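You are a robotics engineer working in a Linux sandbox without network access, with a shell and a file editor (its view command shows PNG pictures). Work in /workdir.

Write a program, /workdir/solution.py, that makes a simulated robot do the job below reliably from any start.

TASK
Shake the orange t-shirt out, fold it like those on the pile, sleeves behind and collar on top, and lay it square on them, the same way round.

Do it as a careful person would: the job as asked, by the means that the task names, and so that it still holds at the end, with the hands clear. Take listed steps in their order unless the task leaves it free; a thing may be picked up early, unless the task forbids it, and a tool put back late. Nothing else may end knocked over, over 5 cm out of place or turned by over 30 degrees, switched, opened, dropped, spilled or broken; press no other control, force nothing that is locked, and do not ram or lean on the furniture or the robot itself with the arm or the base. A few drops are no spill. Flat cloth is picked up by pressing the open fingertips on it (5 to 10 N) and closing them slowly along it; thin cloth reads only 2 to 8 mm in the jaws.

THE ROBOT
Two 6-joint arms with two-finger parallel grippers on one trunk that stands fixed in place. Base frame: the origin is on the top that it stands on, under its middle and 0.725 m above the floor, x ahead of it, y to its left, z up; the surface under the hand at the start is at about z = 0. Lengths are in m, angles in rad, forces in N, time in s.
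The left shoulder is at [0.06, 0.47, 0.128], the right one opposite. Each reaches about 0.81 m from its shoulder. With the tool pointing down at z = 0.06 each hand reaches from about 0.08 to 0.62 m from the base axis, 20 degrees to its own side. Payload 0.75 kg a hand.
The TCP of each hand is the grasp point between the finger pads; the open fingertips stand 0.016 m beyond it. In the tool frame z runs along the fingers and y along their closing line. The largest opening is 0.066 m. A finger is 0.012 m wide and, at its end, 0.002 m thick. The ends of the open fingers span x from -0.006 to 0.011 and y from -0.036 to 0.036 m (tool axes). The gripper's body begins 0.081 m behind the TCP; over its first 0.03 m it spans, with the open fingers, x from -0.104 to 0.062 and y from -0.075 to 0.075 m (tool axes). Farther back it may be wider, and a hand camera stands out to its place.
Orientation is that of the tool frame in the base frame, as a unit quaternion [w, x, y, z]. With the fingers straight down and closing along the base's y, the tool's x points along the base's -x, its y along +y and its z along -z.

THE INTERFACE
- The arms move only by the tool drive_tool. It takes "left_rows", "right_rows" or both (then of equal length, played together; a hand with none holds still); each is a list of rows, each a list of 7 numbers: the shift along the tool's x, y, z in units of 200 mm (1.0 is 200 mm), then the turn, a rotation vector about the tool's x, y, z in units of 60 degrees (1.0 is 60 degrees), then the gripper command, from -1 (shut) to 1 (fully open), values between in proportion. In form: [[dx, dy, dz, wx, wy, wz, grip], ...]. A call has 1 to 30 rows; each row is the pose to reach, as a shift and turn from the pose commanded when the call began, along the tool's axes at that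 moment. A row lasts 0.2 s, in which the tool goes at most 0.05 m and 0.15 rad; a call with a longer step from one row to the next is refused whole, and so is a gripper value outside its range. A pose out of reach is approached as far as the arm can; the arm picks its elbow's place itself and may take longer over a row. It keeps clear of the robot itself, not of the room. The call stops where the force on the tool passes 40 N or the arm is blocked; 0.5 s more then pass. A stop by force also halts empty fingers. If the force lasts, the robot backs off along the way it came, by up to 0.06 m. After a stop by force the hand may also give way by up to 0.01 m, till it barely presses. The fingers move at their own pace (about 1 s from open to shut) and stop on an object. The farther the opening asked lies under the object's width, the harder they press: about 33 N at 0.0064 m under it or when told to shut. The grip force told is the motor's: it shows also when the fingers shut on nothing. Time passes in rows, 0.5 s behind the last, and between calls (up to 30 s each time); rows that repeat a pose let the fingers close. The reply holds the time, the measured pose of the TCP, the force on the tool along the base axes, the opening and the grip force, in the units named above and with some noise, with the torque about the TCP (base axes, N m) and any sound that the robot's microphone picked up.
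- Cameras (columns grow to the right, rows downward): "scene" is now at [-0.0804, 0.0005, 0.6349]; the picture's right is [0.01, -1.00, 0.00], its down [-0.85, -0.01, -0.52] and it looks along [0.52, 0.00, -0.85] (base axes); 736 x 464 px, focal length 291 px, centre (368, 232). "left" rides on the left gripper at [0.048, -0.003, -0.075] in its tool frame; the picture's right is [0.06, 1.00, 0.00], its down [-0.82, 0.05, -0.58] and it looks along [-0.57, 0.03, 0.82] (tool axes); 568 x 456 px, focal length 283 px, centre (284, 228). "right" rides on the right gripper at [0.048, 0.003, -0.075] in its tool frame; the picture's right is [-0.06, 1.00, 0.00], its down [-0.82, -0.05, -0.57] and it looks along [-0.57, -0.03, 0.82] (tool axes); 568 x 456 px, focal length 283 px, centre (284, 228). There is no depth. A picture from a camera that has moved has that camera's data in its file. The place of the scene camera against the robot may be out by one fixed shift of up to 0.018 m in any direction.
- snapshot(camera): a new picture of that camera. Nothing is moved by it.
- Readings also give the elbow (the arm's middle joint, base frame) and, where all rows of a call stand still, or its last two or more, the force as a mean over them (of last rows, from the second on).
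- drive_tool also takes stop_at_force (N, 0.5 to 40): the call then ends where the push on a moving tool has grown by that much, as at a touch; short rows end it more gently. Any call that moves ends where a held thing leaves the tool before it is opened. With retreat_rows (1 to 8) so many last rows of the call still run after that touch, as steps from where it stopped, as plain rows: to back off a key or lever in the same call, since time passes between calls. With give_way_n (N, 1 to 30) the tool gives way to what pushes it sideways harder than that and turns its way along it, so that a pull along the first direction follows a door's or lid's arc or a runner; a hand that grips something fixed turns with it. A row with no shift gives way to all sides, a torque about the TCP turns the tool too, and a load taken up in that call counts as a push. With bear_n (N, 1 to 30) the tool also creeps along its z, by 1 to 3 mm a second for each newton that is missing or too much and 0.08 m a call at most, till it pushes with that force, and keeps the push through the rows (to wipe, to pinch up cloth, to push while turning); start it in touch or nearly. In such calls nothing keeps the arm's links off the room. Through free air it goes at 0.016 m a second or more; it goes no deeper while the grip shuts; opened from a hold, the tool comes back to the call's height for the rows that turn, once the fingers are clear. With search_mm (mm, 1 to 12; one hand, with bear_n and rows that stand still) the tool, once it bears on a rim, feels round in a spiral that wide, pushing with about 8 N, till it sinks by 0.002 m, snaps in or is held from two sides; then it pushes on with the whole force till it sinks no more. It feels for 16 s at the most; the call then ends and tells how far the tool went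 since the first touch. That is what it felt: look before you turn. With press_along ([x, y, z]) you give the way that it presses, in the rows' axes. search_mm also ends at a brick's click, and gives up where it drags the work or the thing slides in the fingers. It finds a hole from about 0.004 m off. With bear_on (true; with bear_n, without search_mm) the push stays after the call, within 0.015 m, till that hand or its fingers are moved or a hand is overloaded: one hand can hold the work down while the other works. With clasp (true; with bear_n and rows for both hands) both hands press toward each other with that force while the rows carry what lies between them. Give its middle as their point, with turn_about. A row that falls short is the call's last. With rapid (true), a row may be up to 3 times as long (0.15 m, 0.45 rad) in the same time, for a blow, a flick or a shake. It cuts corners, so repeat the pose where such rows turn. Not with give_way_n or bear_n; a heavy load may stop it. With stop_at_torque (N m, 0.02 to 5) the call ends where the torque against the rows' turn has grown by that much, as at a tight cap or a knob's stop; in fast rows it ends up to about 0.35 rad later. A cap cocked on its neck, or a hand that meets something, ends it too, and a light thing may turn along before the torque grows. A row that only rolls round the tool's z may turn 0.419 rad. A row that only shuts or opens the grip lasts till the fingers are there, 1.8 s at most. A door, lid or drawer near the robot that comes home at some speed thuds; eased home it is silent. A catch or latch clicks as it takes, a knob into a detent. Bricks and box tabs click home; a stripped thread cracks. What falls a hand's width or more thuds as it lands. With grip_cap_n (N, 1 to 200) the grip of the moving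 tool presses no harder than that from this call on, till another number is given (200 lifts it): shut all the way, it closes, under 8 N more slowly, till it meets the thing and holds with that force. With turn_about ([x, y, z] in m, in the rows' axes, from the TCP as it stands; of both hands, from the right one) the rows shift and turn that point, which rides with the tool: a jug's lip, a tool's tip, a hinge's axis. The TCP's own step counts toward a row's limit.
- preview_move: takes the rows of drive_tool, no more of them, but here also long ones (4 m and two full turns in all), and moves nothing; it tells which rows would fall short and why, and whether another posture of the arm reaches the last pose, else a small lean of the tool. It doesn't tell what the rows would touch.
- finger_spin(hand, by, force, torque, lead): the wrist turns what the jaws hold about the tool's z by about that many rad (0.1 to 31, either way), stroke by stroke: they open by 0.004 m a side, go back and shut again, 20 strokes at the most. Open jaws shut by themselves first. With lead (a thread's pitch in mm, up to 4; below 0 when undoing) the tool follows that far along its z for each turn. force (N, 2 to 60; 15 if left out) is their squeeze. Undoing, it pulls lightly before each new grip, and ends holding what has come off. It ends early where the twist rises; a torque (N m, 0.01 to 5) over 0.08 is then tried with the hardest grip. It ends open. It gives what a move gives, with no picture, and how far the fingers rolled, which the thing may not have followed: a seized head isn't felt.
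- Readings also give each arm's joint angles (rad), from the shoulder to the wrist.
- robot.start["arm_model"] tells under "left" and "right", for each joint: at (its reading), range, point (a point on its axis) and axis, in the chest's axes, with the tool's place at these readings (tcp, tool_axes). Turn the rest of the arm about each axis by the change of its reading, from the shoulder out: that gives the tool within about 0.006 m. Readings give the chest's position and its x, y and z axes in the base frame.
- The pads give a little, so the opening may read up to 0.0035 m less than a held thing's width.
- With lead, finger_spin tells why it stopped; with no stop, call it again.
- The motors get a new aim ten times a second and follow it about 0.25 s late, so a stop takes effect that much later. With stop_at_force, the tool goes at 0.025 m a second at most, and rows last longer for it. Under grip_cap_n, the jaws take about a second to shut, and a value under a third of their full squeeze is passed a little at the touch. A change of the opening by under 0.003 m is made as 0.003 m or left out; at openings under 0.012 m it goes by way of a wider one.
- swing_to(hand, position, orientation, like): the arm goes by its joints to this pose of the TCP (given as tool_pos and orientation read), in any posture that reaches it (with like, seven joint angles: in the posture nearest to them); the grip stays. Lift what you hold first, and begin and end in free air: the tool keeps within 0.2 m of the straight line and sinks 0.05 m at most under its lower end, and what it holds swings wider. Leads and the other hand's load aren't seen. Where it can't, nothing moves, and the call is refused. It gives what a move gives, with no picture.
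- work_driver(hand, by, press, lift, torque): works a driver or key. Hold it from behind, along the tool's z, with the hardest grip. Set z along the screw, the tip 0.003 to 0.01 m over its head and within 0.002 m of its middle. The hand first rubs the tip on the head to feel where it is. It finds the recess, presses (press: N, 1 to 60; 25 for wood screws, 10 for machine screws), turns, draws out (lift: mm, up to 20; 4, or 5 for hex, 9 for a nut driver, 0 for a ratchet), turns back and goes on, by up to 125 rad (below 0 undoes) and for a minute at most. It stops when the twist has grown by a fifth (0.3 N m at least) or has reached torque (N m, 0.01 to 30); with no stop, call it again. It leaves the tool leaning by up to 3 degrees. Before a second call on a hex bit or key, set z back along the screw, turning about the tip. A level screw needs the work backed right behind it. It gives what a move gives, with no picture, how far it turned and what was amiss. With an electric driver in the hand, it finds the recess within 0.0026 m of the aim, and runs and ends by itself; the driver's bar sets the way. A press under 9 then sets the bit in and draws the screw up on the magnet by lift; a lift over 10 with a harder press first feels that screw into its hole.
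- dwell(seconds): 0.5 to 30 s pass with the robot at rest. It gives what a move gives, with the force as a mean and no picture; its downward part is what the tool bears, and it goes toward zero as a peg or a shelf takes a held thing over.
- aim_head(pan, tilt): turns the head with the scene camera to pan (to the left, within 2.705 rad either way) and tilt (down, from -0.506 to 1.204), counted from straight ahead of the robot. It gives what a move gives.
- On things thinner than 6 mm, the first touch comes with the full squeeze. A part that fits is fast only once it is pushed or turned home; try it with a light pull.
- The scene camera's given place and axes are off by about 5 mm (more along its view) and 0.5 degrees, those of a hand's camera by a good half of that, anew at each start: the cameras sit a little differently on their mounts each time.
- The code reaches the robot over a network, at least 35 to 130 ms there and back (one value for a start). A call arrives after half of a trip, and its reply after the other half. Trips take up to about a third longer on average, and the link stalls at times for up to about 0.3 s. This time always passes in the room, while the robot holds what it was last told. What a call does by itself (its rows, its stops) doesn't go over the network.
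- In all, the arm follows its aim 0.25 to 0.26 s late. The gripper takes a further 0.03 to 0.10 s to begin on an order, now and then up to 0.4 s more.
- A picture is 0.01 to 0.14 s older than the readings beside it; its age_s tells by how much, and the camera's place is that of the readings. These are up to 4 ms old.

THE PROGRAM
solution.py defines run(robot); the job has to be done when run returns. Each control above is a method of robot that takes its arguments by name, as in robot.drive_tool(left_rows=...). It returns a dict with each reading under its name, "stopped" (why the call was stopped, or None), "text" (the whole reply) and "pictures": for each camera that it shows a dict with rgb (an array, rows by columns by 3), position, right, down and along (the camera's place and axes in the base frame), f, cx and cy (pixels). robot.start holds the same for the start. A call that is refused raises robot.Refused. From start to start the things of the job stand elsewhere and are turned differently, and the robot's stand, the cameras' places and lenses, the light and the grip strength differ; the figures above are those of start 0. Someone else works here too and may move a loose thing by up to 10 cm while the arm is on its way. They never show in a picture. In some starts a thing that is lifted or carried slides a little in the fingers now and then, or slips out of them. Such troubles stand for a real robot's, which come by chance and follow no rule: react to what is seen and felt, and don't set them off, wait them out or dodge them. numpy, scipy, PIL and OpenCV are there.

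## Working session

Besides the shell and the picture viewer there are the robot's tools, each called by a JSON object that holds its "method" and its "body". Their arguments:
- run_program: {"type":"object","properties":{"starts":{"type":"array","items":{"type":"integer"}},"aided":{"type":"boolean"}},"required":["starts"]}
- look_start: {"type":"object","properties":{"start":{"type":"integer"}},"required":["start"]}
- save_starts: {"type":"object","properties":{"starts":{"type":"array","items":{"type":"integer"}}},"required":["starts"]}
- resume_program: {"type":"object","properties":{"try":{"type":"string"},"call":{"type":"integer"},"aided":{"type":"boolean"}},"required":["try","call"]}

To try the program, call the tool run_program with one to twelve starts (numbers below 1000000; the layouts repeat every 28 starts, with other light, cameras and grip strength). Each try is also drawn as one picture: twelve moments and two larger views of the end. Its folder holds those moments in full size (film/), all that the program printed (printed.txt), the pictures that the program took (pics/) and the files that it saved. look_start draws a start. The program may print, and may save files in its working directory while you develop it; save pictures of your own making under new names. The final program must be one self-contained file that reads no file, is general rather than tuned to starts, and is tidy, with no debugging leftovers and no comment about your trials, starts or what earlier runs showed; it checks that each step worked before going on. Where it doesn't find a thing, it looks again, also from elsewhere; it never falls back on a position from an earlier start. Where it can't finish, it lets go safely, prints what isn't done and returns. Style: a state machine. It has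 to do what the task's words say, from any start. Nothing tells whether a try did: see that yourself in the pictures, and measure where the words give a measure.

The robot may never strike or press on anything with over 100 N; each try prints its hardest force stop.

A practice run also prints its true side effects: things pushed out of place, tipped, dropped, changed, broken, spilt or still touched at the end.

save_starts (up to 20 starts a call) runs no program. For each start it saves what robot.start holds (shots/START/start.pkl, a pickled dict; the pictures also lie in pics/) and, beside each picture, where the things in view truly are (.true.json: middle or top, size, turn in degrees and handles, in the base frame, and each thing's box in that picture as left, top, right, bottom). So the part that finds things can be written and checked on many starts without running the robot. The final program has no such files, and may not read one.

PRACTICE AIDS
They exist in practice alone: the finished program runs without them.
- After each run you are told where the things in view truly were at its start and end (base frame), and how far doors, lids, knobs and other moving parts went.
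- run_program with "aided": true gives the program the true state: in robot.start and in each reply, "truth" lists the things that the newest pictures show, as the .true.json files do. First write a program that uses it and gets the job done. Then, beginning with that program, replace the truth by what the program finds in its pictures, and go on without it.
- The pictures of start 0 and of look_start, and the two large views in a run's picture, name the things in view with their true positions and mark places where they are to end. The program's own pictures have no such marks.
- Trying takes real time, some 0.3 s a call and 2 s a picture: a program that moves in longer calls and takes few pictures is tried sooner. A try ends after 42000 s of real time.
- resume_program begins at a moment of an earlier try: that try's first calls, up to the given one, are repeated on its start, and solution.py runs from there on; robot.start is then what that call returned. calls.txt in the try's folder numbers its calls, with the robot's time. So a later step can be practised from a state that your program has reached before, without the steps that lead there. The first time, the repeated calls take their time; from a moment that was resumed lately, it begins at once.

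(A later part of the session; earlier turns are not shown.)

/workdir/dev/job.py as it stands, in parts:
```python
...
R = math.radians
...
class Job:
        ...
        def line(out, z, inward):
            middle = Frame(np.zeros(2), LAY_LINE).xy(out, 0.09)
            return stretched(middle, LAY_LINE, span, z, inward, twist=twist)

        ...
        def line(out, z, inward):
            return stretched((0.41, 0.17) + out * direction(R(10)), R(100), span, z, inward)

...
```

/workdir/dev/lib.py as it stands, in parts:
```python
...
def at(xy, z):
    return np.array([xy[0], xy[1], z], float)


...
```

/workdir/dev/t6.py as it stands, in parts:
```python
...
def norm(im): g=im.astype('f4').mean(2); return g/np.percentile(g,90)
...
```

View /workdir/dev/o.png

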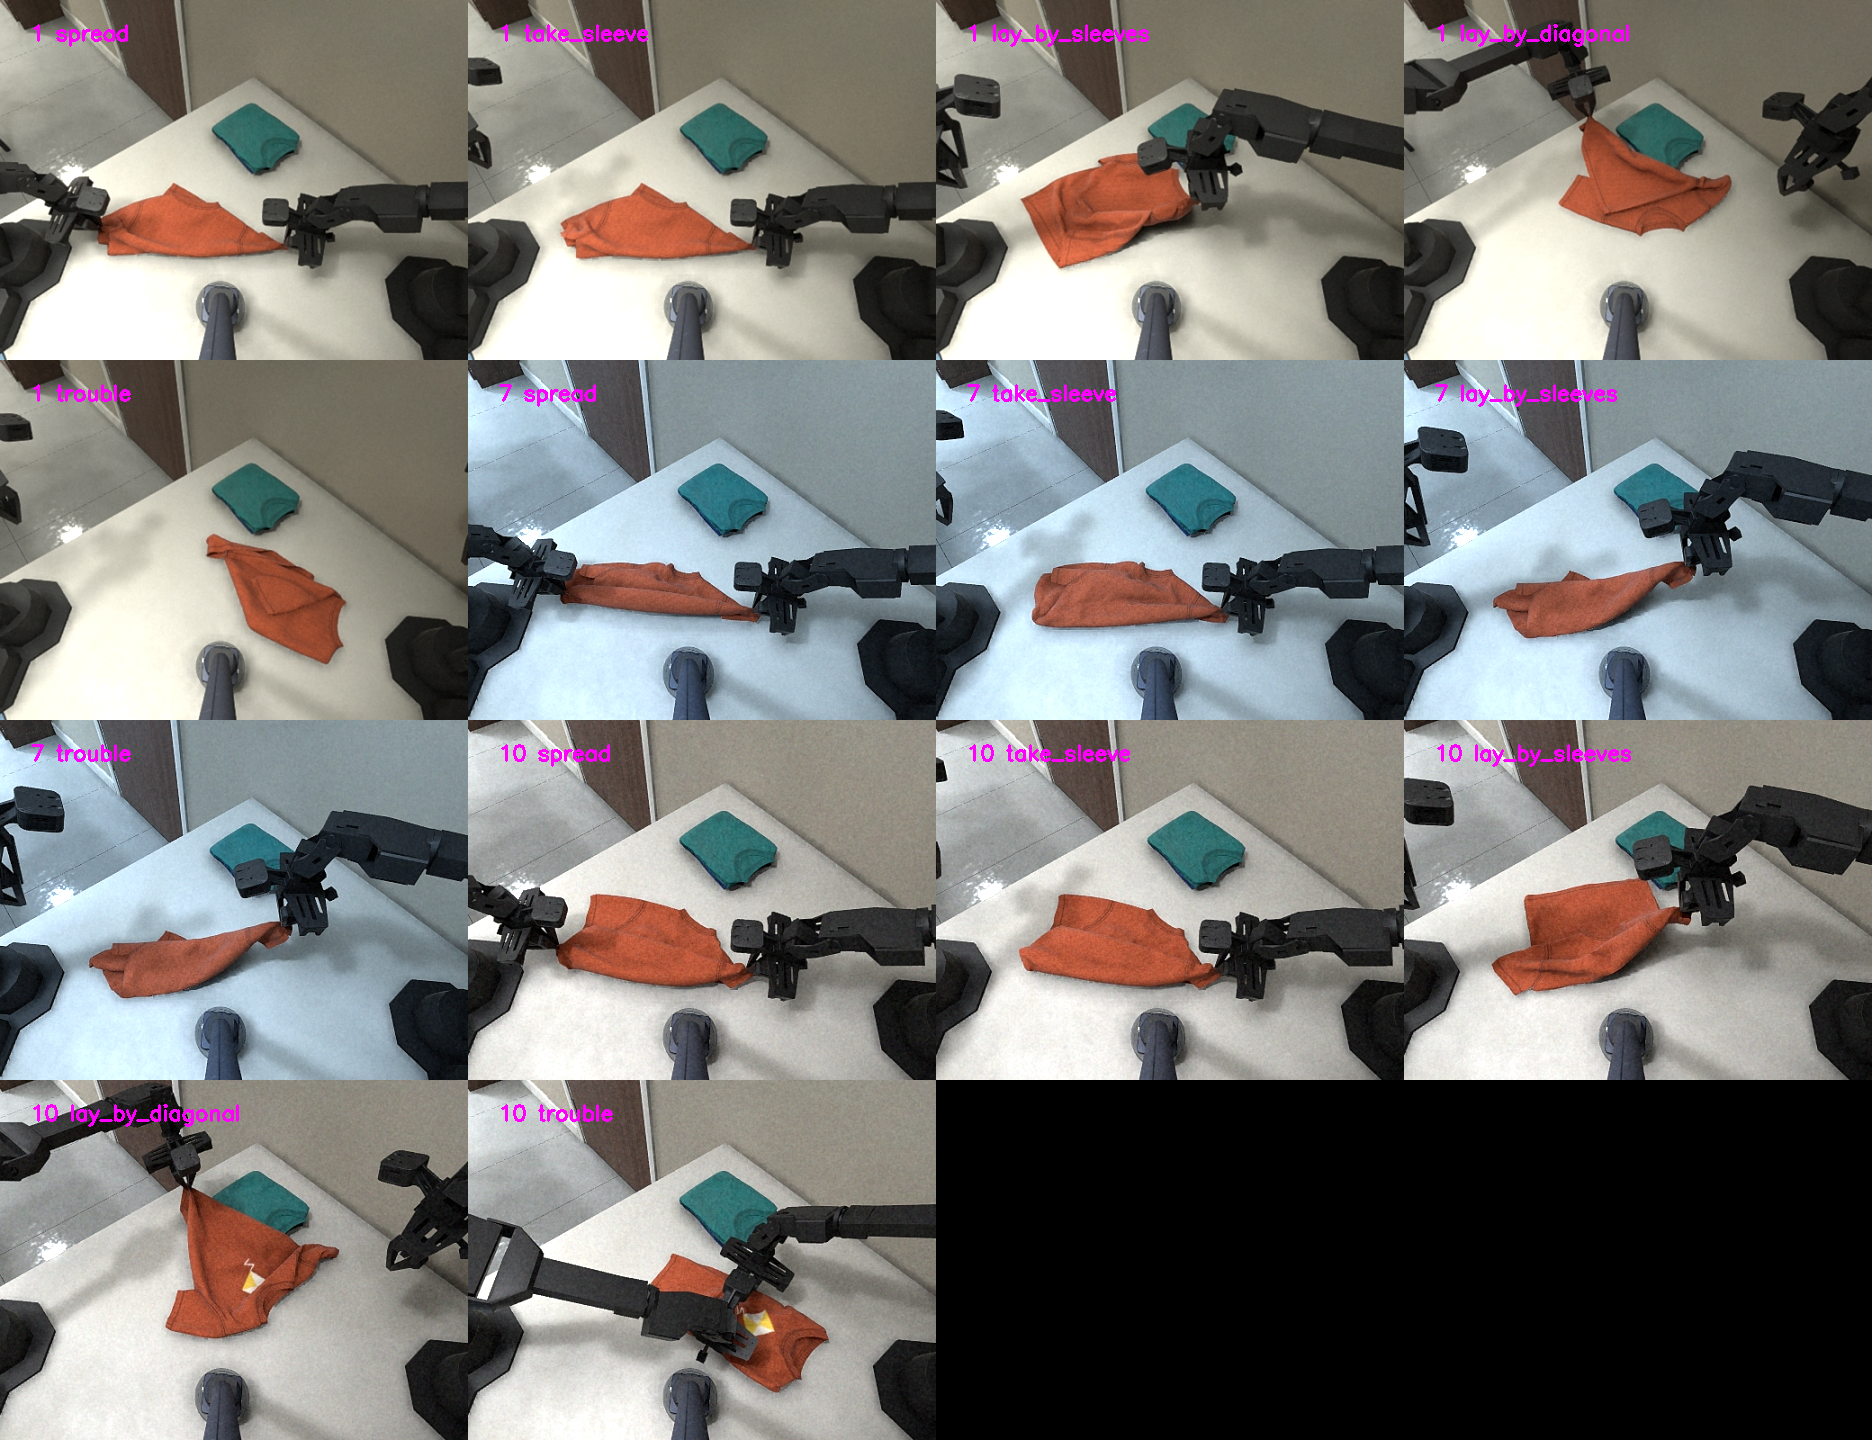

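```bash
mkdir -p /workdir/dev/cs; cd /workdir/dev/cs; cat > cloth.py <<'E'
"""Small explicit cloth model (one sheet stands for both faces of the shirt)."""
import os
os.environ.setdefault('OMP_NUM_THREADS','1'); os.environ.setdefault('OPENBLAS_NUM_THREADS','1')
import numpy as np, cv2, scipy.sparse as sp, copy, math
from scipy.spatial import Delaunay, cKDTree
HALF=[(0,-.014),(.035,-.011),(.056,0),(.147,-.044),(.258,-.113),(.202,-.19),(.158,-.179),(.153,-.424)]
OUT=np.array(HALF+[(-t,s) for t,s in HALF[:0:-1]])
def mesh(h):
    B=[]
    for a,b in zip(OUT,np.roll(OUT,-1,0)):
        n=max(1,round(np.linalg.norm(b-a)/h)); B+=[a+(b-a)*i/n for i in range(n)]
    C=(OUT*1000).astype('f4'); d=lambda p:cv2.pointPolygonTest(C,(float(p[0]*1000),float(p[1]*1000)),True)/1000
    I=[(t+(j%2)*h/2,s) for j,s in enumerate(np.arange(-.424,0,h*.866)) for t in np.arange(-24,25)*h]
    I=[p for p in I if d(p)>.55*h]; U=np.array(B+I); nb=len(B)
    for it in range(6):
        T=Delaunay(U).simplices; T=T[[d(c)>1e-3 for c in U[T].mean(1)]]
        E=np.unique(np.sort(np.vstack([T[:,[0,1]],T[:,[1,2]],T[:,[2,0]]]),1),axis=0)
        A=sp.coo_matrix((np.ones(len(E)),E.T),(len(U),)*2); A=(A+A.T).tocsr()
        if it<5: U[nb:]=(A@U/np.asarray(A.sum(1)))[nb:]
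    e1,e2=U[T[:,1]]-U[T[:,0]],U[T[:,2]]-U[T[:,0]]; ar=(e1[:,0]*e2[:,1]-e1[:,1]*e2[:,0])/2
    T[ar<0]=T[ar<0][:,::-1]
    return U,T,E,abs(ar),nb
def dot(a,b): return np.einsum('ij,ij->i',a,b)
class Cloth:
    def __init__(s,h=0.0135,c=0.014,mu_t=0.35,mu_c=0.8,mu_p=0.8,k=120.,kc=8.,thick=0.003):
        s.h,s.mu_t,s.mu_c,s.mu_p,s.k,s.kc,s.thick=h,mu_t,mu_c,mu_p,k,kc,thick
        s.U,s.T,s.E,s.ar,s.nb=mesh(h); U,T,E=s.U,s.T,s.E; n=s.n=len(U); rho=0.3
        m=np.zeros(n); np.add.at(m,T.ravel(),np.repeat(s.ar,3)*rho/3); s.m=np.maximum(m,.7*np.median(m))[:,None]
        s.D=sp.csr_matrix((np.tile([1.,-1.],len(E)),(np.repeat(np.arange(len(E)),2),E.ravel())),(len(E),n)); s.Dt=s.D.T.tocsr()
        s.L0=np.linalg.norm(s.D@U,axis=1); s.Lap=(s.Dt@s.D).tocsr()
        opp={}
        for t,(a,b,c_) in enumerate(T):
            for i,j,o in((a,b,c_),(b,c_,a),(c_,a,b)): opp.setdefault((min(i,j),max(i,j)),[]).append((o,t))
        cot=lambda a,b:(a@b)/abs(a[0]*b[1]-a[1]*b[0]); r,cc,v=[],[],[]; q=0
        for (i,j),o in opp.items():
            if len(o)<2: continue
            (a,ta),(b,tb)=o; e0=U[j]-U[i]
            c1,c2,c3,c4=cot(e0,U[a]-U[i]),cot(e0,U[b]-U[i]),cot(-e0,U[a]-U[j]),cot(-e0,U[b]-U[j])
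            K=np.array([c3+c4,c1+c2,-c1-c3,-c2-c4])*math.sqrt(1/(s.ar[ta]+s.ar[tb]))
            r+=[q]*4; cc+=[i,j,a,b]; v+=list(K); q+=1
        K=sp.csr_matrix((v,(r,cc)),(q,n)); s.Kb=(rho*9.81*c**3*(K.T@K)).tocsr()
        s.dt=min(4e-4,1.45/math.sqrt(6*k/s.m.min())); s.x=np.c_[U,np.full(n,.002)]; s.v=np.zeros((n,3)); s.t=0
        s.keys=np.zeros(0,int); s.side=np.zeros(0); s.ft=np.zeros((0,3)); s.fe=np.zeros((n,3)); s.pile=None; s.hands={}; s.Uc=U[T].mean(1)
    def copy(s): return copy.deepcopy(s)
    def detect(s):
        x,T=s.x,s.T; P=x[T]; R=cKDTree(x).sparse_distance_matrix(cKDTree(P.mean(1)),s.h*.9,output_type='ndarray')
        i,t=R['i'],R['j']; d=s.U[i]-s.Uc[t]; k=dot(d,d)>(1.7*s.h)**2; i,t=i[k],t[k]
        e1,e2=P[:,1]-P[:,0],P[:,2]-P[:,0]; N=np.cross(e1,e2); a2=dot(N,N)[:,None]+1e-16; g1=np.cross(e2,N)/a2; g2=np.cross(N,e1)/a2; N/=np.sqrt(a2)
        d=x[i]-P[t,0]; b1,b2,g=dot(d,g1[t]),dot(d,g2[t]),dot(d,N[t])
        k=(b1>-.12)&(b2>-.12)&(b1+b2<1.12)&(abs(g)<s.thick+.004); i,t,b1,b2,g=i[k],t[k],b1[k],b2[k],g[k]
        keys=i*len(T)+t; o=np.argsort(keys); keys,i,t,b1,b2,g=keys[o],i[o],t[o],b1[o],b2[o],g[o]
        side=np.sign(g); ft=np.zeros((len(i),3))
        if len(s.keys) and len(keys):
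            j=np.minimum(np.searchsorted(s.keys,keys),len(s.keys)-1); old=s.keys[j]==keys; side[old]=s.side[j[old]]; ft[old]=s.ft[j[old]]
        s.keys,s.side,s.ft=keys,side,ft; s.N=N[t]*side[:,None]
        s.J=sp.csr_matrix((np.c_[np.ones(len(i)),b1+b2-1,-b1,-b2].ravel(),np.c_[i,T[t]].ravel(),np.arange(len(i)+1)*4),(len(i),s.n)); s.Jt=s.J.T.tocsr()
        s.en=np.tile([0,0,1.],(s.n,1)); s.eo=np.full(s.n,.0015); s.emu=np.full(s.n,s.mu_t)
        if s.pile is not None:
            (cx,cy),yaw=s.pile; M=np.array([[math.sin(yaw),-math.cos(yaw),0],[math.cos(yaw),math.sin(yaw),0],[0,0,1]])
            l=(x-(cx,cy,0))@M.T; r=.012; e=l-np.clip(l,(-.0945+r,-.1145+r,-1),(.0945-r,.1145-r,.042-r)); de=np.linalg.norm(e,axis=1)+1e-9
            k=de-r<x[:,2]; nn=(e/de[:,None])@M; s.en[k]=nn[k]; s.eo[k]=(dot(nn,x)-(de-r)+.0015)[k]; s.emu[k]=s.mu_p
    def step(s,pins):
        x,v,dt=s.x,s.v,s.dt; e=s.D@x; l=np.sqrt(dot(e,e)); d=l-s.L0
        f=-(s.Dt@(e*(np.where(d>0,s.k,s.kc)*d/l)[:,None]))-s.Kb@x-s.Lap@v*.002
        def contact(gap,n,rv,ft,mu,kn):
            vn=dot(rv,n); fn=np.maximum(kn*gap-.006*vn*(gap>0),0); ft=ft-(kn*dt)*rv; ft-=n*dot(ft,n)[:,None]
            ft*=np.minimum(1,mu*fn/(np.sqrt(dot(ft,ft))+1e-12))[:,None]; return n*fn[:,None]+ft,ft
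        if len(s.keys):
            F,s.ft=contact(s.thick-dot(s.J@x,s.N),s.N,s.J@v,s.ft,s.mu_c,6.); f+=s.Jt@F
        F,s.fe=contact(s.eo-dot(x,s.en),s.en,v,s.fe,s.emu,25.); f+=F
        if pins is not None:
            P,Pt,tg=pins; f+=Pt@(60*(tg-P@x))
        v+=dt*(f/s.m-2.0*v); v[:,2]-=9.81*dt; x+=dt*v; s.t+=dt
    def bary(s,uv):
        A=s.U[s.T]; M=np.stack([A[:,1]-A[:,0],A[:,2]-A[:,0]],2); b=np.linalg.solve(M,(np.array(uv)-A[:,0])[...,None])[...,0]; b=np.c_[1-b.sum(1),b]
        t=np.argmax(b.min(1)); return (t,b[t]) if b[t].min()>-.02 else None
    def pos(s,uv): t,b=s.bary(uv); return b@s.x[s.T[t]]
    def layers(s,xy):
        """material points above xy, top first"""
        A=s.x[s.T][...,:2]; M=np.stack([A[:,1]-A[:,0],A[:,2]-A[:,0]],2)+1e-12*np.eye(2); b=np.linalg.solve(M,(np.array(xy)-A[:,0])[...,None])[...,0]; b=np.c_[1-b.sum(1),b]
        return sorted([(b[t]@s.x[s.T[t],2],b[t]@s.U[s.T[t]]) for t in np.nonzero(b.min(1)>=0)[0]],key=lambda q:-q[0])
    def grab(s,name,items):
        """items: (material point, offset in the hand's frame (across, along, up))"""
        items=[(s.bary(u),o) for u,o in items]; items=[q for q in items if q[0] is not None]
        P=sp.csr_matrix((np.ravel([q[0][1] for q in items]),np.ravel([s.T[q[0][0]] for q in items]),np.arange(len(items)+1)*3),(len(items),s.n))
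        s.hands[name]=dict(P=P,off=np.array([q[1] for q in items]),tg=P@s.x)
    def go(s,T,**aims):
        """aims: hand -> (x,y,z,yaw)"""
        N=max(1,int(T/s.dt/20)); H=list(s.hands); pins=None
        if H:
            P=sp.vstack([s.hands[h]['P'] for h in H]).tocsr(); Pt=P.T.tocsr(); a=np.vstack([s.hands[h]['tg'] for h in H])
            for h,q in aims.items():
                y=q[3]; s.hands[h]['tg']=np.array(q[:3])+s.hands[h]['off']@np.array([[math.sin(y),-math.cos(y),0],[math.cos(y),math.sin(y),0],[0,0,1]]); s.hands[h]['at']=np.array(q)
            b=np.vstack([s.hands[h]['tg'] for h in H])
        for k in range(N):
            s.detect()
            for i in range(20): s.step((P,Pt,a+(b-a)*((k*20+i+1)/(N*20))) if H else None)
    def path(s,speed,*steps):
        for q in steps: s.go(max(.1,max(np.linalg.norm(np.array(p[:3])-s.hands[h]['at'][:3]) for h,p in q.items())/speed),**q)
    def pinch(s,spots,opening=.056,deep=9,T=.6):
        """spots: hand -> (x,y,yaw of the closing line)"""
        aims={}
        for h,(px,py,yaw) in spots.items():
            w=np.array([math.cos(yaw),math.sin(yaw)]); items=[]; p=np.array([px,py])
            A,B=s.layers(p-w*opening/2),s.layers(p+w*opening/2); pairs=[]
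            for _,a in A:
                m=[b for _,b in B if np.linalg.norm(a-b)<opening*1.35]
                if m: pairs.append((a,m[0]))
            pairs=pairs[:deep]; n=len(pairs)
            for i,(a,b) in enumerate(pairs):
                j=n-1-i; g=.002+s.thick*j
                items+=[(a,(0,-g,.002+s.thick*j)),(b,(0,g,.002+s.thick*j)),((a+b)/2,(0,0,opening/2-.002+s.thick*j*.7))]
            s.grab(h,items); aims[h]=(px,py,0.0,yaw); s.caught=getattr(s,'caught',[])+[n]
        s.go(T,**aims)
    def release(s,T=.8): s.hands={}; s.go(T)
    def strip(s,f1=.093,f2=.093,skew=0.0,origin=(0,0),yaw=math.pi/2):
        """face-up strip, hem along yaw from the collar at origin; flap 1 (left of yaw) lies above flap 2"""
        t,u=s.U.T; x=t.copy(); r=.0055; z=np.full(s.n,.002+2*r)
        for sg,f,zf in((-1,f1,.0055),(1,f2,.002)):
            a=sg*t-(f+skew*(u+.21)-r*1.3); rr=(.002+2*r-zf)/2; th=np.clip(a/rr,0,math.pi); k=a>0
            x[k]=(t-sg*a+sg*(rr*np.sin(th)-np.maximum(a-math.pi*rr,0)))[k]; z[k]=(zf+rr*(1+np.cos(th)))[k]
        s.x=np.c_[np.array(origin)+np.outer(x,[math.sin(yaw),-math.cos(yaw)])-np.outer(u,[math.cos(yaw),math.sin(yaw)]),z]; s.go(.7)
    def draw(s,centre=(0,0),size=.5,view='top',px=380,text=''):
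        M={'top':np.eye(3),'side':np.array([[0,1,0],[0,0,1],[1,0,0.]]),'back':np.array([[1,0,0],[0,0,1],[0,-1,0.]])}[view]
        im=np.full((px,px,3),225,'u1'); c=np.r_[centre[:2],0 if view=='top' else size/2-.02]
        def pr(X): q=(X-c)@M.T; return (np.stack([.5+q[...,0]/size,.5-q[...,1]/size],-1)*px*16).astype('i4'),q[...,2]
        if s.pile is not None:
            (cx,cy),yaw=s.pile; A=np.array([[math.sin(yaw),-math.cos(yaw),0],[math.cos(yaw),math.sin(yaw),0],[0,0,1]])
            box=np.array([(a*.0945,b*.1145,z) for z in(.042,0) for a,b in((1,1),(1,-1),(-1,-1),(-1,1))])@A+(cx,cy,0); cv2.fillConvexPoly(im,cv2.convexHull(pr(box)[0]),(130,130,20),shift=4)
        q,d=pr(s.x); P=s.x[s.T]; N=np.cross(P[:,1]-P[:,0],P[:,2]-P[:,0]); N/=np.linalg.norm(N,axis=1,keepdims=True)+1e-12; N=N@M.T
        edge=np.zeros(s.n,bool); edge[:s.nb]=1
        for t in np.argsort(d[s.T].mean(1)):
            sh=.45+.55*abs(N[t]@(.35,.35,.87)); col=np.array((50,100,240) if N[t,2]<0 else (120,60,200))*sh
            if abs(s.Uc[t,0])<.05 and s.Uc[t,1]>-.045: col=col*.6
            cv2.fillConvexPoly(im,q[s.T[t]],col.tolist(),shift=4); b=s.T[t][edge[s.T[t]]]
            if len(b)==2: cv2.line(im,tuple(q[b[0]].tolist()),tuple(q[b[1]].tolist()),(0,0,0),1,shift=4)
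        if s.pile is not None and view=='top': cv2.polylines(im,[pr(box[:4])[0]],True,(255,255,0),1,shift=4)
        for i,l in enumerate(text.split('\n')): cv2.putText(im,l,(4,14+15*i),0,.45,(0,0,0),1)
        return im
    def measure(s,centre,yaw=math.pi/2):
        """widths at the collar end, middle and fold end, length, top"""
        l=(s.x[:,:2]-centre)@np.array([[math.sin(yaw),-math.cos(yaw)],[math.cos(yaw),math.sin(yaw)]]).T; lo,hi=l[:,1].min(),l[:,1].max(); out=[]
        for a,b in((0,.33),(.33,.67),(.67,1.001)):
            k=(l[:,1]>=lo+a*(hi-lo))&(l[:,1]<lo+b*(hi-lo)); out.append((round(1e3*l[k,0].min()),round(1e3*l[k,0].max())))
        return f'{out}\ns {lo*1e3:.0f}..{hi*1e3:.0f} top {s.x[:,2].max()*1e3:.0f}'
def pair(span,t,s_,z,yaw=math.pi/2,dz=0):
    a=np.array([math.sin(yaw),-math.cos(yaw)])*span/2
    return dict(l=(t-a[0],s_-a[1],z-dz,yaw),r=(t+a[0],s_+a[1],z+dz,yaw))
def spots(span,t,s_,yaw=math.pi/2): return {h:(q[0],q[1],yaw) for h,q in pair(span,t,s_,0,yaw).items()}
def sheet(ims,cols,name='/workdir/dev/o.png'):
    ims=list(ims)
    while len(ims)%cols: ims.append(ims[0]*0+255)
    cv2.imwrite(name,np.vstack([np.hstack(ims[i:i+cols]) for i in range(0,len(ims),cols)]))
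E
cat > c1.py <<'E'
from cloth import *
import time
from multiprocessing import Pool
def job(c):
    t=time.time(); C=Cloth(c=c); C.strip(origin=(0,-.212)); ims=[C.draw(text=f'c={c} n={C.n} '+C.measure((0,0)))]
    C.pinch(spots(.135,0,.01)); C.path(.3,pair(.135,0,.01,.25)); C.go(1.0)
    ims+=[C.draw(view='back',size=.36),C.draw(view='side',size=.36)]
    C.pile=((0,.12),math.pi/2); C.path(.18,pair(.135,0,.0,.245),pair(.135,0,.1,.15),pair(.135,0,.17,.095),pair(.135,0,.222,.055)); C.release()
    ims+=[C.draw((0,.12),.36,text=C.measure((0,.12))),C.draw((0,.12),.36,'side')]
    print(c,C.caught,C.dt,C.t,time.time()-t,[C.pos(u).round(3) for u in((.15,-.42),(-.15,-.42))]); return ims
with Pool(2) as p: sheet(sum(p.map(job,[.014,.02]),[]),5)
E
python3 c1.py
```

```text
0.014 [2, 2] 0.000311123648275413 5.631338033786637 10.927854061126709 [array([0.065, 0.056, 0.045]), array([-0.082,  0.051,  0.044])]
0.02 [2, 2] 0.000311123648275413 5.631338033786637 10.632216215133667 [array([0.056, 0.057, 0.046]), array([-0.11 ,  0.058,  0.019])]
```

View /workdir/dev/o.png

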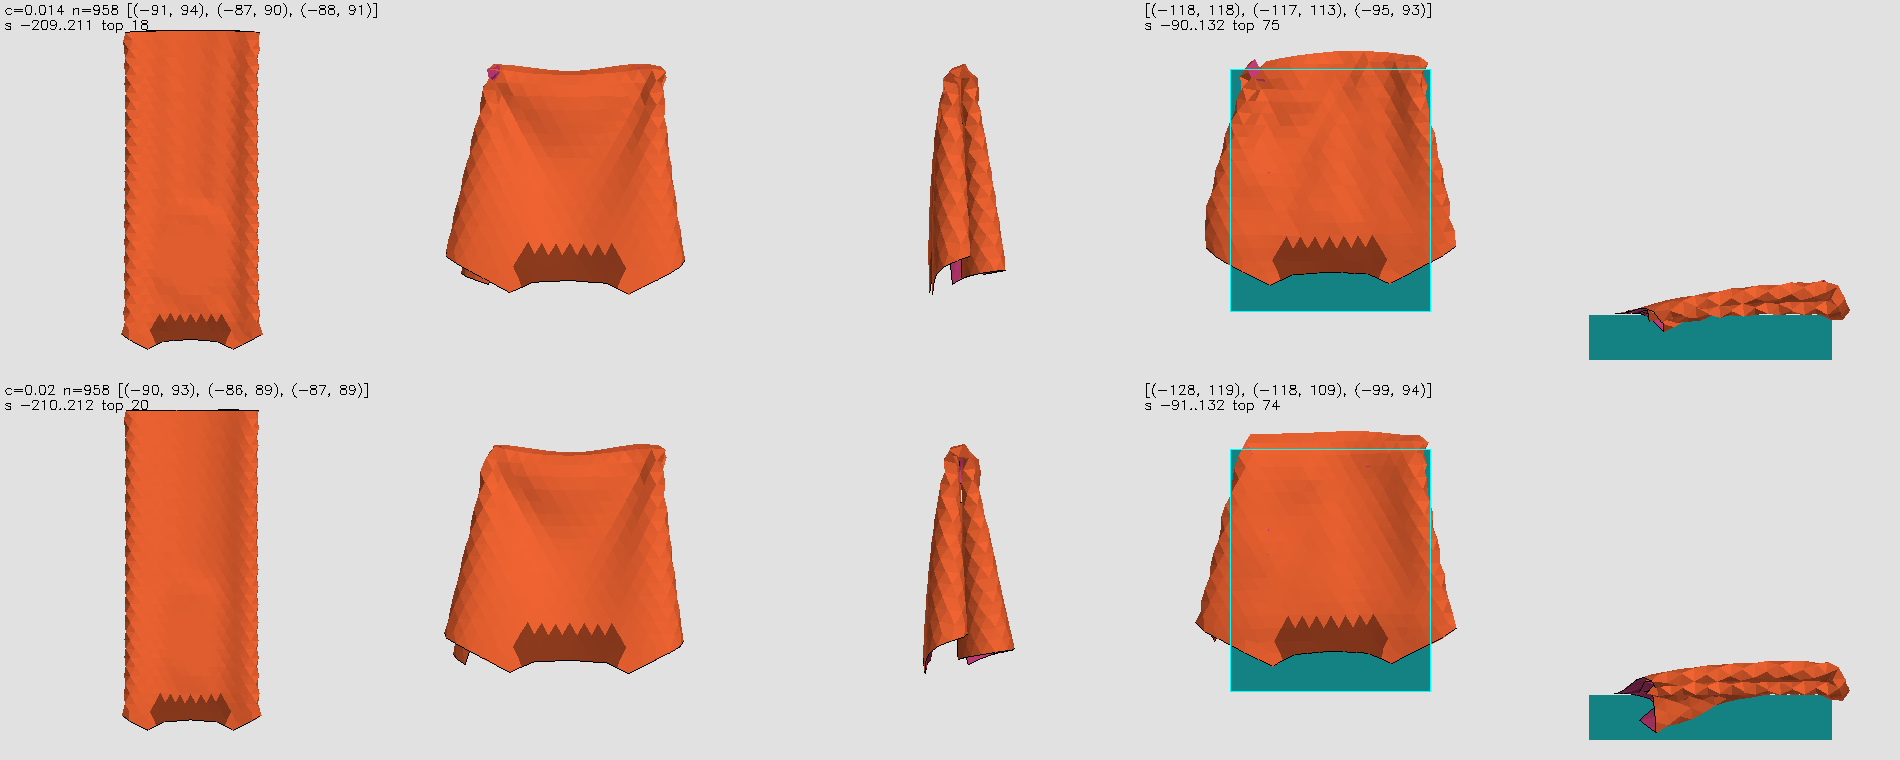

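```bash
cd /workdir/dev; ls; ls cs; cat cs/cloth.py; cat cs/c1.py
```

```text
base0.py
build.sh
carve.py
cs
dry.py
e1.py
e2.py
e3.py
e4.py
e5.py
e6.py
e7.py
endm.py
fake.py
fitting.py
fitting_013.py
harness.py
ids.py
job.py
job_015.py
job_016.py
kin.py
lib.py
lib_013.py
lib_015.py
lib_016.py
mont.py
o.png
o1.png
o2.png
see.py
sh.py
sheet.py
sheet0.png
sheet1.png
t1.py
t10.py
t2.py
t3.py
t4.py
t5.py
t6.py
t7.py
t8.py
t9.py
util.py
variants.py
c1.py
cloth.py
"""Small explicit cloth model (one sheet stands for both faces of the shirt)."""
import os
os.environ.setdefault('OMP_NUM_THREADS','1'); os.environ.setdefault('OPENBLAS_NUM_THREADS','1')
import numpy as np, cv2, scipy.sparse as sp, copy, math
from scipy.spatial import Delaunay, cKDTree
HALF=[(0,-.014),(.035,-.011),(.056,0),(.147,-.044),(.258,-.113),(.202,-.19),(.158,-.179),(.153,-.424)]
OUT=np.array(HALF+[(-t,s) for t,s in HALF[:0:-1]])
def mesh(h):
    B=[]
    for a,b in zip(OUT,np.roll(OUT,-1,0)):
        n=max(1,round(np.linalg.norm(b-a)/h)); B+=[a+(b-a)*i/n for i in range(n)]
    C=(OUT*1000).astype('f4'); d=lambda p:cv2.pointPolygonTest(C,(float(p[0]*1000),float(p[1]*1000)),True)/1000
    I=[(t+(j%2)*h/2,s) for j,s in enumerate(np.arange(-.424,0,h*.866)) for t in np.arange(-24,25)*h]
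    I=[p for p in I if d(p)>.55*h]; U=np.array(B+I); nb=len(B)
    for it in range(6):
        T=Delaunay(U).simplices; T=T[[d(c)>1e-3 for c in U[T].mean(1)]]
        E=np.unique(np.sort(np.vstack([T[:,[0,1]],T[:,[1,2]],T[:,[2,0]]]),1),axis=0)
        A=sp.coo_matrix((np.ones(len(E)),E.T),(len(U),)*2); A=(A+A.T).tocsr()
        if it<5: U[nb:]=(A@U/np.asarray(A.sum(1)))[nb:]
    e1,e2=U[T[:,1]]-U[T[:,0]],U[T[:,2]]-U[T[:,0]]; ar=(e1[:,0]*e2[:,1]-e1[:,1]*e2[:,0])/2
    T[ar<0]=T[ar<0][:,::-1]
    return U,T,E,abs(ar),nb
def dot(a,b): return np.einsum('ij,ij->i',a,b)
class Cloth:
    def __init__(s,h=0.0135,c=0.014,mu_t=0.35,mu_c=0.8,mu_p=0.8,k=120.,kc=8.,thick=0.003):
        s.h,s.mu_t,s.mu_c,s.mu_p,s.k,s.kc,s.thick=h,mu_t,mu_c,mu_p,k,kc,thick
        s.U,s.T,s.E,s.ar,s.nb=mesh(h); U,T,E=s.U,s.T,s.E; n=s.n=len(U); rho=0.3
        m=np.zeros(n); np.add.at(m,T.ravel(),np.repeat(s.ar,3)*rho/3); s.m=np.maximum(m,.7*np.median(m))[:,None]
        s.D=sp.csr_matrix((np.tile([1.,-1.],len(E)),(np.repeat(np.arange(len(E)),2),E.ravel())),(len(E),n)); s.Dt=s.D.T.tocsr()
        s.L0=np.linalg.norm(s.D@U,axis=1); s.Lap=(s.Dt@s.D).tocsr()
        opp={}
        for t,(a,b,c_) in enumerate(T):
            for i,j,o in((a,b,c_),(b,c_,a),(c_,a,b)): opp.setdefault((min(i,j),max(i,j)),[]).append((o,t))
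        cot=lambda a,b:(a@b)/abs(a[0]*b[1]-a[1]*b[0]); r,cc,v=[],[],[]; q=0
        for (i,j),o in opp.items():
            if len(o)<2: continue
            (a,ta),(b,tb)=o; e0=U[j]-U[i]
            c1,c2,c3,c4=cot(e0,U[a]-U[i]),cot(e0,U[b]-U[i]),cot(-e0,U[a]-U[j]),cot(-e0,U[b]-U[j])
            K=np.array([c3+c4,c1+c2,-c1-c3,-c2-c4])*math.sqrt(1/(s.ar[ta]+s.ar[tb]))
            r+=[q]*4; cc+=[i,j,a,b]; v+=list(K); q+=1
        K=sp.csr_matrix((v,(r,cc)),(q,n)); s.Kb=(rho*9.81*c**3*(K.T@K)).tocsr()
        s.dt=min(4e-4,1.45/math.sqrt(6*k/s.m.min())); s.x=np.c_[U,np.full(n,.002)]; s.v=np.zeros((n,3)); s.t=0
        s.keys=np.zeros(0,int); s.side=np.zeros(0); s.ft=np.zeros((0,3)); s.fe=np.zeros((n,3)); s.pile=None; s.hands={}; s.Uc=U[T].mean(1)
    def copy(s): return copy.deepcopy(s)
    def detect(s):
        x,T=s.x,s.T; P=x[T]; R=cKDTree(x).sparse_distance_matrix(cKDTree(P.mean(1)),s.h*.9,output_type='ndarray')
        i,t=R['i'],R['j']; d=s.U[i]-s.Uc[t]; k=dot(d,d)>(1.7*s.h)**2; i,t=i[k],t[k]
        e1,e2=P[:,1]-P[:,0],P[:,2]-P[:,0]; N=np.cross(e1,e2); a2=dot(N,N)[:,None]+1e-16; g1=np.cross(e2,N)/a2; g2=np.cross(N,e1)/a2; N/=np.sqrt(a2)
        d=x[i]-P[t,0]; b1,b2,g=dot(d,g1[t]),dot(d,g2[t]),dot(d,N[t])
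        k=(b1>-.12)&(b2>-.12)&(b1+b2<1.12)&(abs(g)<s.thick+.004); i,t,b1,b2,g=i[k],t[k],b1[k],b2[k],g[k]
        keys=i*len(T)+t; o=np.argsort(keys); keys,i,t,b1,b2,g=keys[o],i[o],t[o],b1[o],b2[o],g[o]
        side=np.sign(g); ft=np.zeros((len(i),3))
        if len(s.keys) and len(keys):
            j=np.minimum(np.searchsorted(s.keys,keys),len(s.keys)-1); old=s.keys[j]==keys; side[old]=s.side[j[old]]; ft[old]=s.ft[j[old]]
        s.keys,s.side,s.ft=keys,side,ft; s.N=N[t]*side[:,None]
        s.J=sp.csr_matrix((np.c_[np.ones(len(i)),b1+b2-1,-b1,-b2].ravel(),np.c_[i,T[t]].ravel(),np.arange(len(i)+1)*4),(len(i),s.n)); s.Jt=s.J.T.tocsr()
        s.en=np.tile([0,0,1.],(s.n,1)); s.eo=np.full(s.n,.0015); s.emu=np.full(s.n,s.mu_t)
        if s.pile is not None:
            (cx,cy),yaw=s.pile; M=np.array([[math.sin(yaw),-math.cos(yaw),0],[math.cos(yaw),math.sin(yaw),0],[0,0,1]])
            l=(x-(cx,cy,0))@M.T; r=.012; e=l-np.clip(l,(-.0945+r,-.1145+r,-1),(.0945-r,.1145-r,.042-r)); de=np.linalg.norm(e,axis=1)+1e-9
            k=de-r<x[:,2]; nn=(e/de[:,None])@M; s.en[k]=nn[k]; s.eo[k]=(dot(nn,x)-(de-r)+.0015)[k]; s.emu[k]=s.mu_p
    def step(s,pins):
        x,v,dt=s.x,s.v,s.dt; e=s.D@x; l=np.sqrt(dot(e,e)); d=l-s.L0
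        f=-(s.Dt@(e*(np.where(d>0,s.k,s.kc)*d/l)[:,None]))-s.Kb@x-s.Lap@v*.002
        def contact(gap,n,rv,ft,mu,kn):
            vn=dot(rv,n); fn=np.maximum(kn*gap-.006*vn*(gap>0),0); ft=ft-(kn*dt)*rv; ft-=n*dot(ft,n)[:,None]
            ft*=np.minimum(1,mu*fn/(np.sqrt(dot(ft,ft))+1e-12))[:,None]; return n*fn[:,None]+ft,ft
        if len(s.keys):
            F,s.ft=contact(s.thick-dot(s.J@x,s.N),s.N,s.J@v,s.ft,s.mu_c,6.); f+=s.Jt@F
        F,s.fe=contact(s.eo-dot(x,s.en),s.en,v,s.fe,s.emu,25.); f+=F
        if pins is not None:
            P,Pt,tg=pins; f+=Pt@(60*(tg-P@x))
        v+=dt*(f/s.m-2.0*v); v[:,2]-=9.81*dt; x+=dt*v; s.t+=dt
    def bary(s,uv):
        A=s.U[s.T]; M=np.stack([A[:,1]-A[:,0],A[:,2]-A[:,0]],2); b=np.linalg.solve(M,(np.array(uv)-A[:,0])[...,None])[...,0]; b=np.c_[1-b.sum(1),b]
        t=np.argmax(b.min(1)); return (t,b[t]) if b[t].min()>-.02 else None
    def pos(s,uv): t,b=s.bary(uv); return b@s.x[s.T[t]]
    def layers(s,xy):
        """material points above xy, top first"""
        A=s.x[s.T][...,:2]; M=np.stack([A[:,1]-A[:,0],A[:,2]-A[:,0]],2)+1e-12*np.eye(2); b=np.linalg.solve(M,(np.array(xy)-A[:,0])[...,None])[...,0]; b=np.c_[1-b.sum(1),b]
        return sorted([(b[t]@s.x[s.T[t],2],b[t]@s.U[s.T[t]]) for t in np.nonzero(b.min(1)>=0)[0]],key=lambda q:-q[0])
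    def grab(s,name,items):
        """items: (material point, offset in the hand's frame (across, along, up))"""
        items=[(s.bary(u),o) for u,o in items]; items=[q for q in items if q[0] is not None]
        P=sp.csr_matrix((np.ravel([q[0][1] for q in items]),np.ravel([s.T[q[0][0]] for q in items]),np.arange(len(items)+1)*3),(len(items),s.n))
        s.hands[name]=dict(P=P,off=np.array([q[1] for q in items]),tg=P@s.x)
    def go(s,T,**aims):
        """aims: hand -> (x,y,z,yaw)"""
        N=max(1,int(T/s.dt/20)); H=list(s.hands); pins=None
        if H:
            P=sp.vstack([s.hands[h]['P'] for h in H]).tocsr(); Pt=P.T.tocsr(); a=np.vstack([s.hands[h]['tg'] for h in H])
            for h,q in aims.items():
                y=q[3]; s.hands[h]['tg']=np.array(q[:3])+s.hands[h]['off']@np.array([[math.sin(y),-math.cos(y),0],[math.cos(y),math.sin(y),0],[0,0,1]]); s.hands[h]['at']=np.array(q)
            b=np.vstack([s.hands[h]['tg'] for h in H])
        for k in range(N):
            s.detect()
            for i in range(20): s.step((P,Pt,a+(b-a)*((k*20+i+1)/(N*20))) if H else None)
    def path(s,speed,*steps):
        for q in steps: s.go(max(.1,max(np.linalg.norm(np.array(p[:3])-s.hands[h]['at'][:3]) for h,p in q.items())/speed),**q)
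    def pinch(s,spots,opening=.056,deep=9,T=.6):
        """spots: hand -> (x,y,yaw of the closing line)"""
        aims={}
        for h,(px,py,yaw) in spots.items():
            w=np.array([math.cos(yaw),math.sin(yaw)]); items=[]; p=np.array([px,py])
            A,B=s.layers(p-w*opening/2),s.layers(p+w*opening/2); pairs=[]
            for _,a in A:
                m=[b for _,b in B if np.linalg.norm(a-b)<opening*1.35]
                if m: pairs.append((a,m[0]))
            pairs=pairs[:deep]; n=len(pairs)
            for i,(a,b) in enumerate(pairs):
                j=n-1-i; g=.002+s.thick*j
                items+=[(a,(0,-g,.002+s.thick*j)),(b,(0,g,.002+s.thick*j)),((a+b)/2,(0,0,opening/2-.002+s.thick*j*.7))]
            s.grab(h,items); aims[h]=(px,py,0.0,yaw); s.caught=getattr(s,'caught',[])+[n]
        s.go(T,**aims)
    def release(s,T=.8): s.hands={}; s.go(T)
    def strip(s,f1=.093,f2=.093,skew=0.0,origin=(0,0),yaw=math.pi/2):
        """face-up strip, hem along yaw from the collar at origin; flap 1 (left of yaw) lies above flap 2"""
        t,u=s.U.T; x=t.copy(); r=.0055; z=np.full(s.n,.002+2*r)
        for sg,f,zf in((-1,f1,.0055),(1,f2,.002)):
            a=sg*t-(f+skew*(u+.21)-r*1.3); rr=(.002+2*r-zf)/2; th=np.clip(a/rr,0,math.pi); k=a>0
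            x[k]=(t-sg*a+sg*(rr*np.sin(th)-np.maximum(a-math.pi*rr,0)))[k]; z[k]=(zf+rr*(1+np.cos(th)))[k]
        s.x=np.c_[np.array(origin)+np.outer(x,[math.sin(yaw),-math.cos(yaw)])-np.outer(u,[math.cos(yaw),math.sin(yaw)]),z]; s.go(.7)
    def draw(s,centre=(0,0),size=.5,view='top',px=380,text=''):
        M={'top':np.eye(3),'side':np.array([[0,1,0],[0,0,1],[1,0,0.]]),'back':np.array([[1,0,0],[0,0,1],[0,-1,0.]])}[view]
        im=np.full((px,px,3),225,'u1'); c=np.r_[centre[:2],0 if view=='top' else size/2-.02]
        def pr(X): q=(X-c)@M.T; return (np.stack([.5+q[...,0]/size,.5-q[...,1]/size],-1)*px*16).astype('i4'),q[...,2]
        if s.pile is not None:
            (cx,cy),yaw=s.pile; A=np.array([[math.sin(yaw),-math.cos(yaw),0],[math.cos(yaw),math.sin(yaw),0],[0,0,1]])
            box=np.array([(a*.0945,b*.1145,z) for z in(.042,0) for a,b in((1,1),(1,-1),(-1,-1),(-1,1))])@A+(cx,cy,0); cv2.fillConvexPoly(im,cv2.convexHull(pr(box)[0]),(130,130,20),shift=4)
        q,d=pr(s.x); P=s.x[s.T]; N=np.cross(P[:,1]-P[:,0],P[:,2]-P[:,0]); N/=np.linalg.norm(N,axis=1,keepdims=True)+1e-12; N=N@M.T
        edge=np.zeros(s.n,bool); edge[:s.nb]=1
        for t in np.argsort(d[s.T].mean(1)):
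            sh=.45+.55*abs(N[t]@(.35,.35,.87)); col=np.array((50,100,240) if N[t,2]<0 else (120,60,200))*sh
            if abs(s.Uc[t,0])<.05 and s.Uc[t,1]>-.045: col=col*.6
            cv2.fillConvexPoly(im,q[s.T[t]],col.tolist(),shift=4); b=s.T[t][edge[s.T[t]]]
            if len(b)==2: cv2.line(im,tuple(q[b[0]].tolist()),tuple(q[b[1]].tolist()),(0,0,0),1,shift=4)
        if s.pile is not None and view=='top': cv2.polylines(im,[pr(box[:4])[0]],True,(255,255,0),1,shift=4)
        for i,l in enumerate(text.split('\n')): cv2.putText(im,l,(4,14+15*i),0,.45,(0,0,0),1)
        return im
    def measure(s,centre,yaw=math.pi/2):
        """widths at the collar end, middle and fold end, length, top"""
        l=(s.x[:,:2]-centre)@np.array([[math.sin(yaw),-math.cos(yaw)],[math.cos(yaw),math.sin(yaw)]]).T; lo,hi=l[:,1].min(),l[:,1].max(); out=[]
        for a,b in((0,.33),(.33,.67),(.67,1.001)):
            k=(l[:,1]>=lo+a*(hi-lo))&(l[:,1]<lo+b*(hi-lo)); out.append((round(1e3*l[k,0].min()),round(1e3*l[k,0].max())))
        return f'{out}\ns {lo*1e3:.0f}..{hi*1e3:.0f} top {s.x[:,2].max()*1e3:.0f}'
def pair(span,t,s_,z,yaw=math.pi/2,dz=0):
    a=np.array([math.sin(yaw),-math.cos(yaw)])*span/2
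    return dict(l=(t-a[0],s_-a[1],z-dz,yaw),r=(t+a[0],s_+a[1],z+dz,yaw))
def spots(span,t,s_,yaw=math.pi/2): return {h:(q[0],q[1],yaw) for h,q in pair(span,t,s_,0,yaw).items()}
def sheet(ims,cols,name='/workdir/dev/o.png'):
    ims=list(ims)
    while len(ims)%cols: ims.append(ims[0]*0+255)
    cv2.imwrite(name,np.vstack([np.hstack(ims[i:i+cols]) for i in range(0,len(ims),cols)]))
from cloth import *
import time
from multiprocessing import Pool
def job(c):
    t=time.time(); C=Cloth(c=c); C.strip(origin=(0,-.212)); ims=[C.draw(text=f'c={c} n={C.n} '+C.measure((0,0)))]
    C.pinch(spots(.135,0,.01)); C.path(.3,pair(.135,0,.01,.25)); C.go(1.0)
    ims+=[C.draw(view='back',size=.36),C.draw(view='side',size=.36)]
    C.pile=((0,.12),math.pi/2); C.path(.18,pair(.135,0,.0,.245),pair(.135,0,.1,.15),pair(.135,0,.17,.095),pair(.135,0,.222,.055)); C.release()
    ims+=[C.draw((0,.12),.36,text=C.measure((0,.12))),C.draw((0,.12),.36,'side')]
    print(c,C.caught,C.dt,C.t,time.time()-t,[C.pos(u).round(3) for u in((.15,-.42),(-.15,-.42))]); return ims
with Pool(2) as p: sheet(sum(p.map(job,[.014,.02]),[]),5)
```

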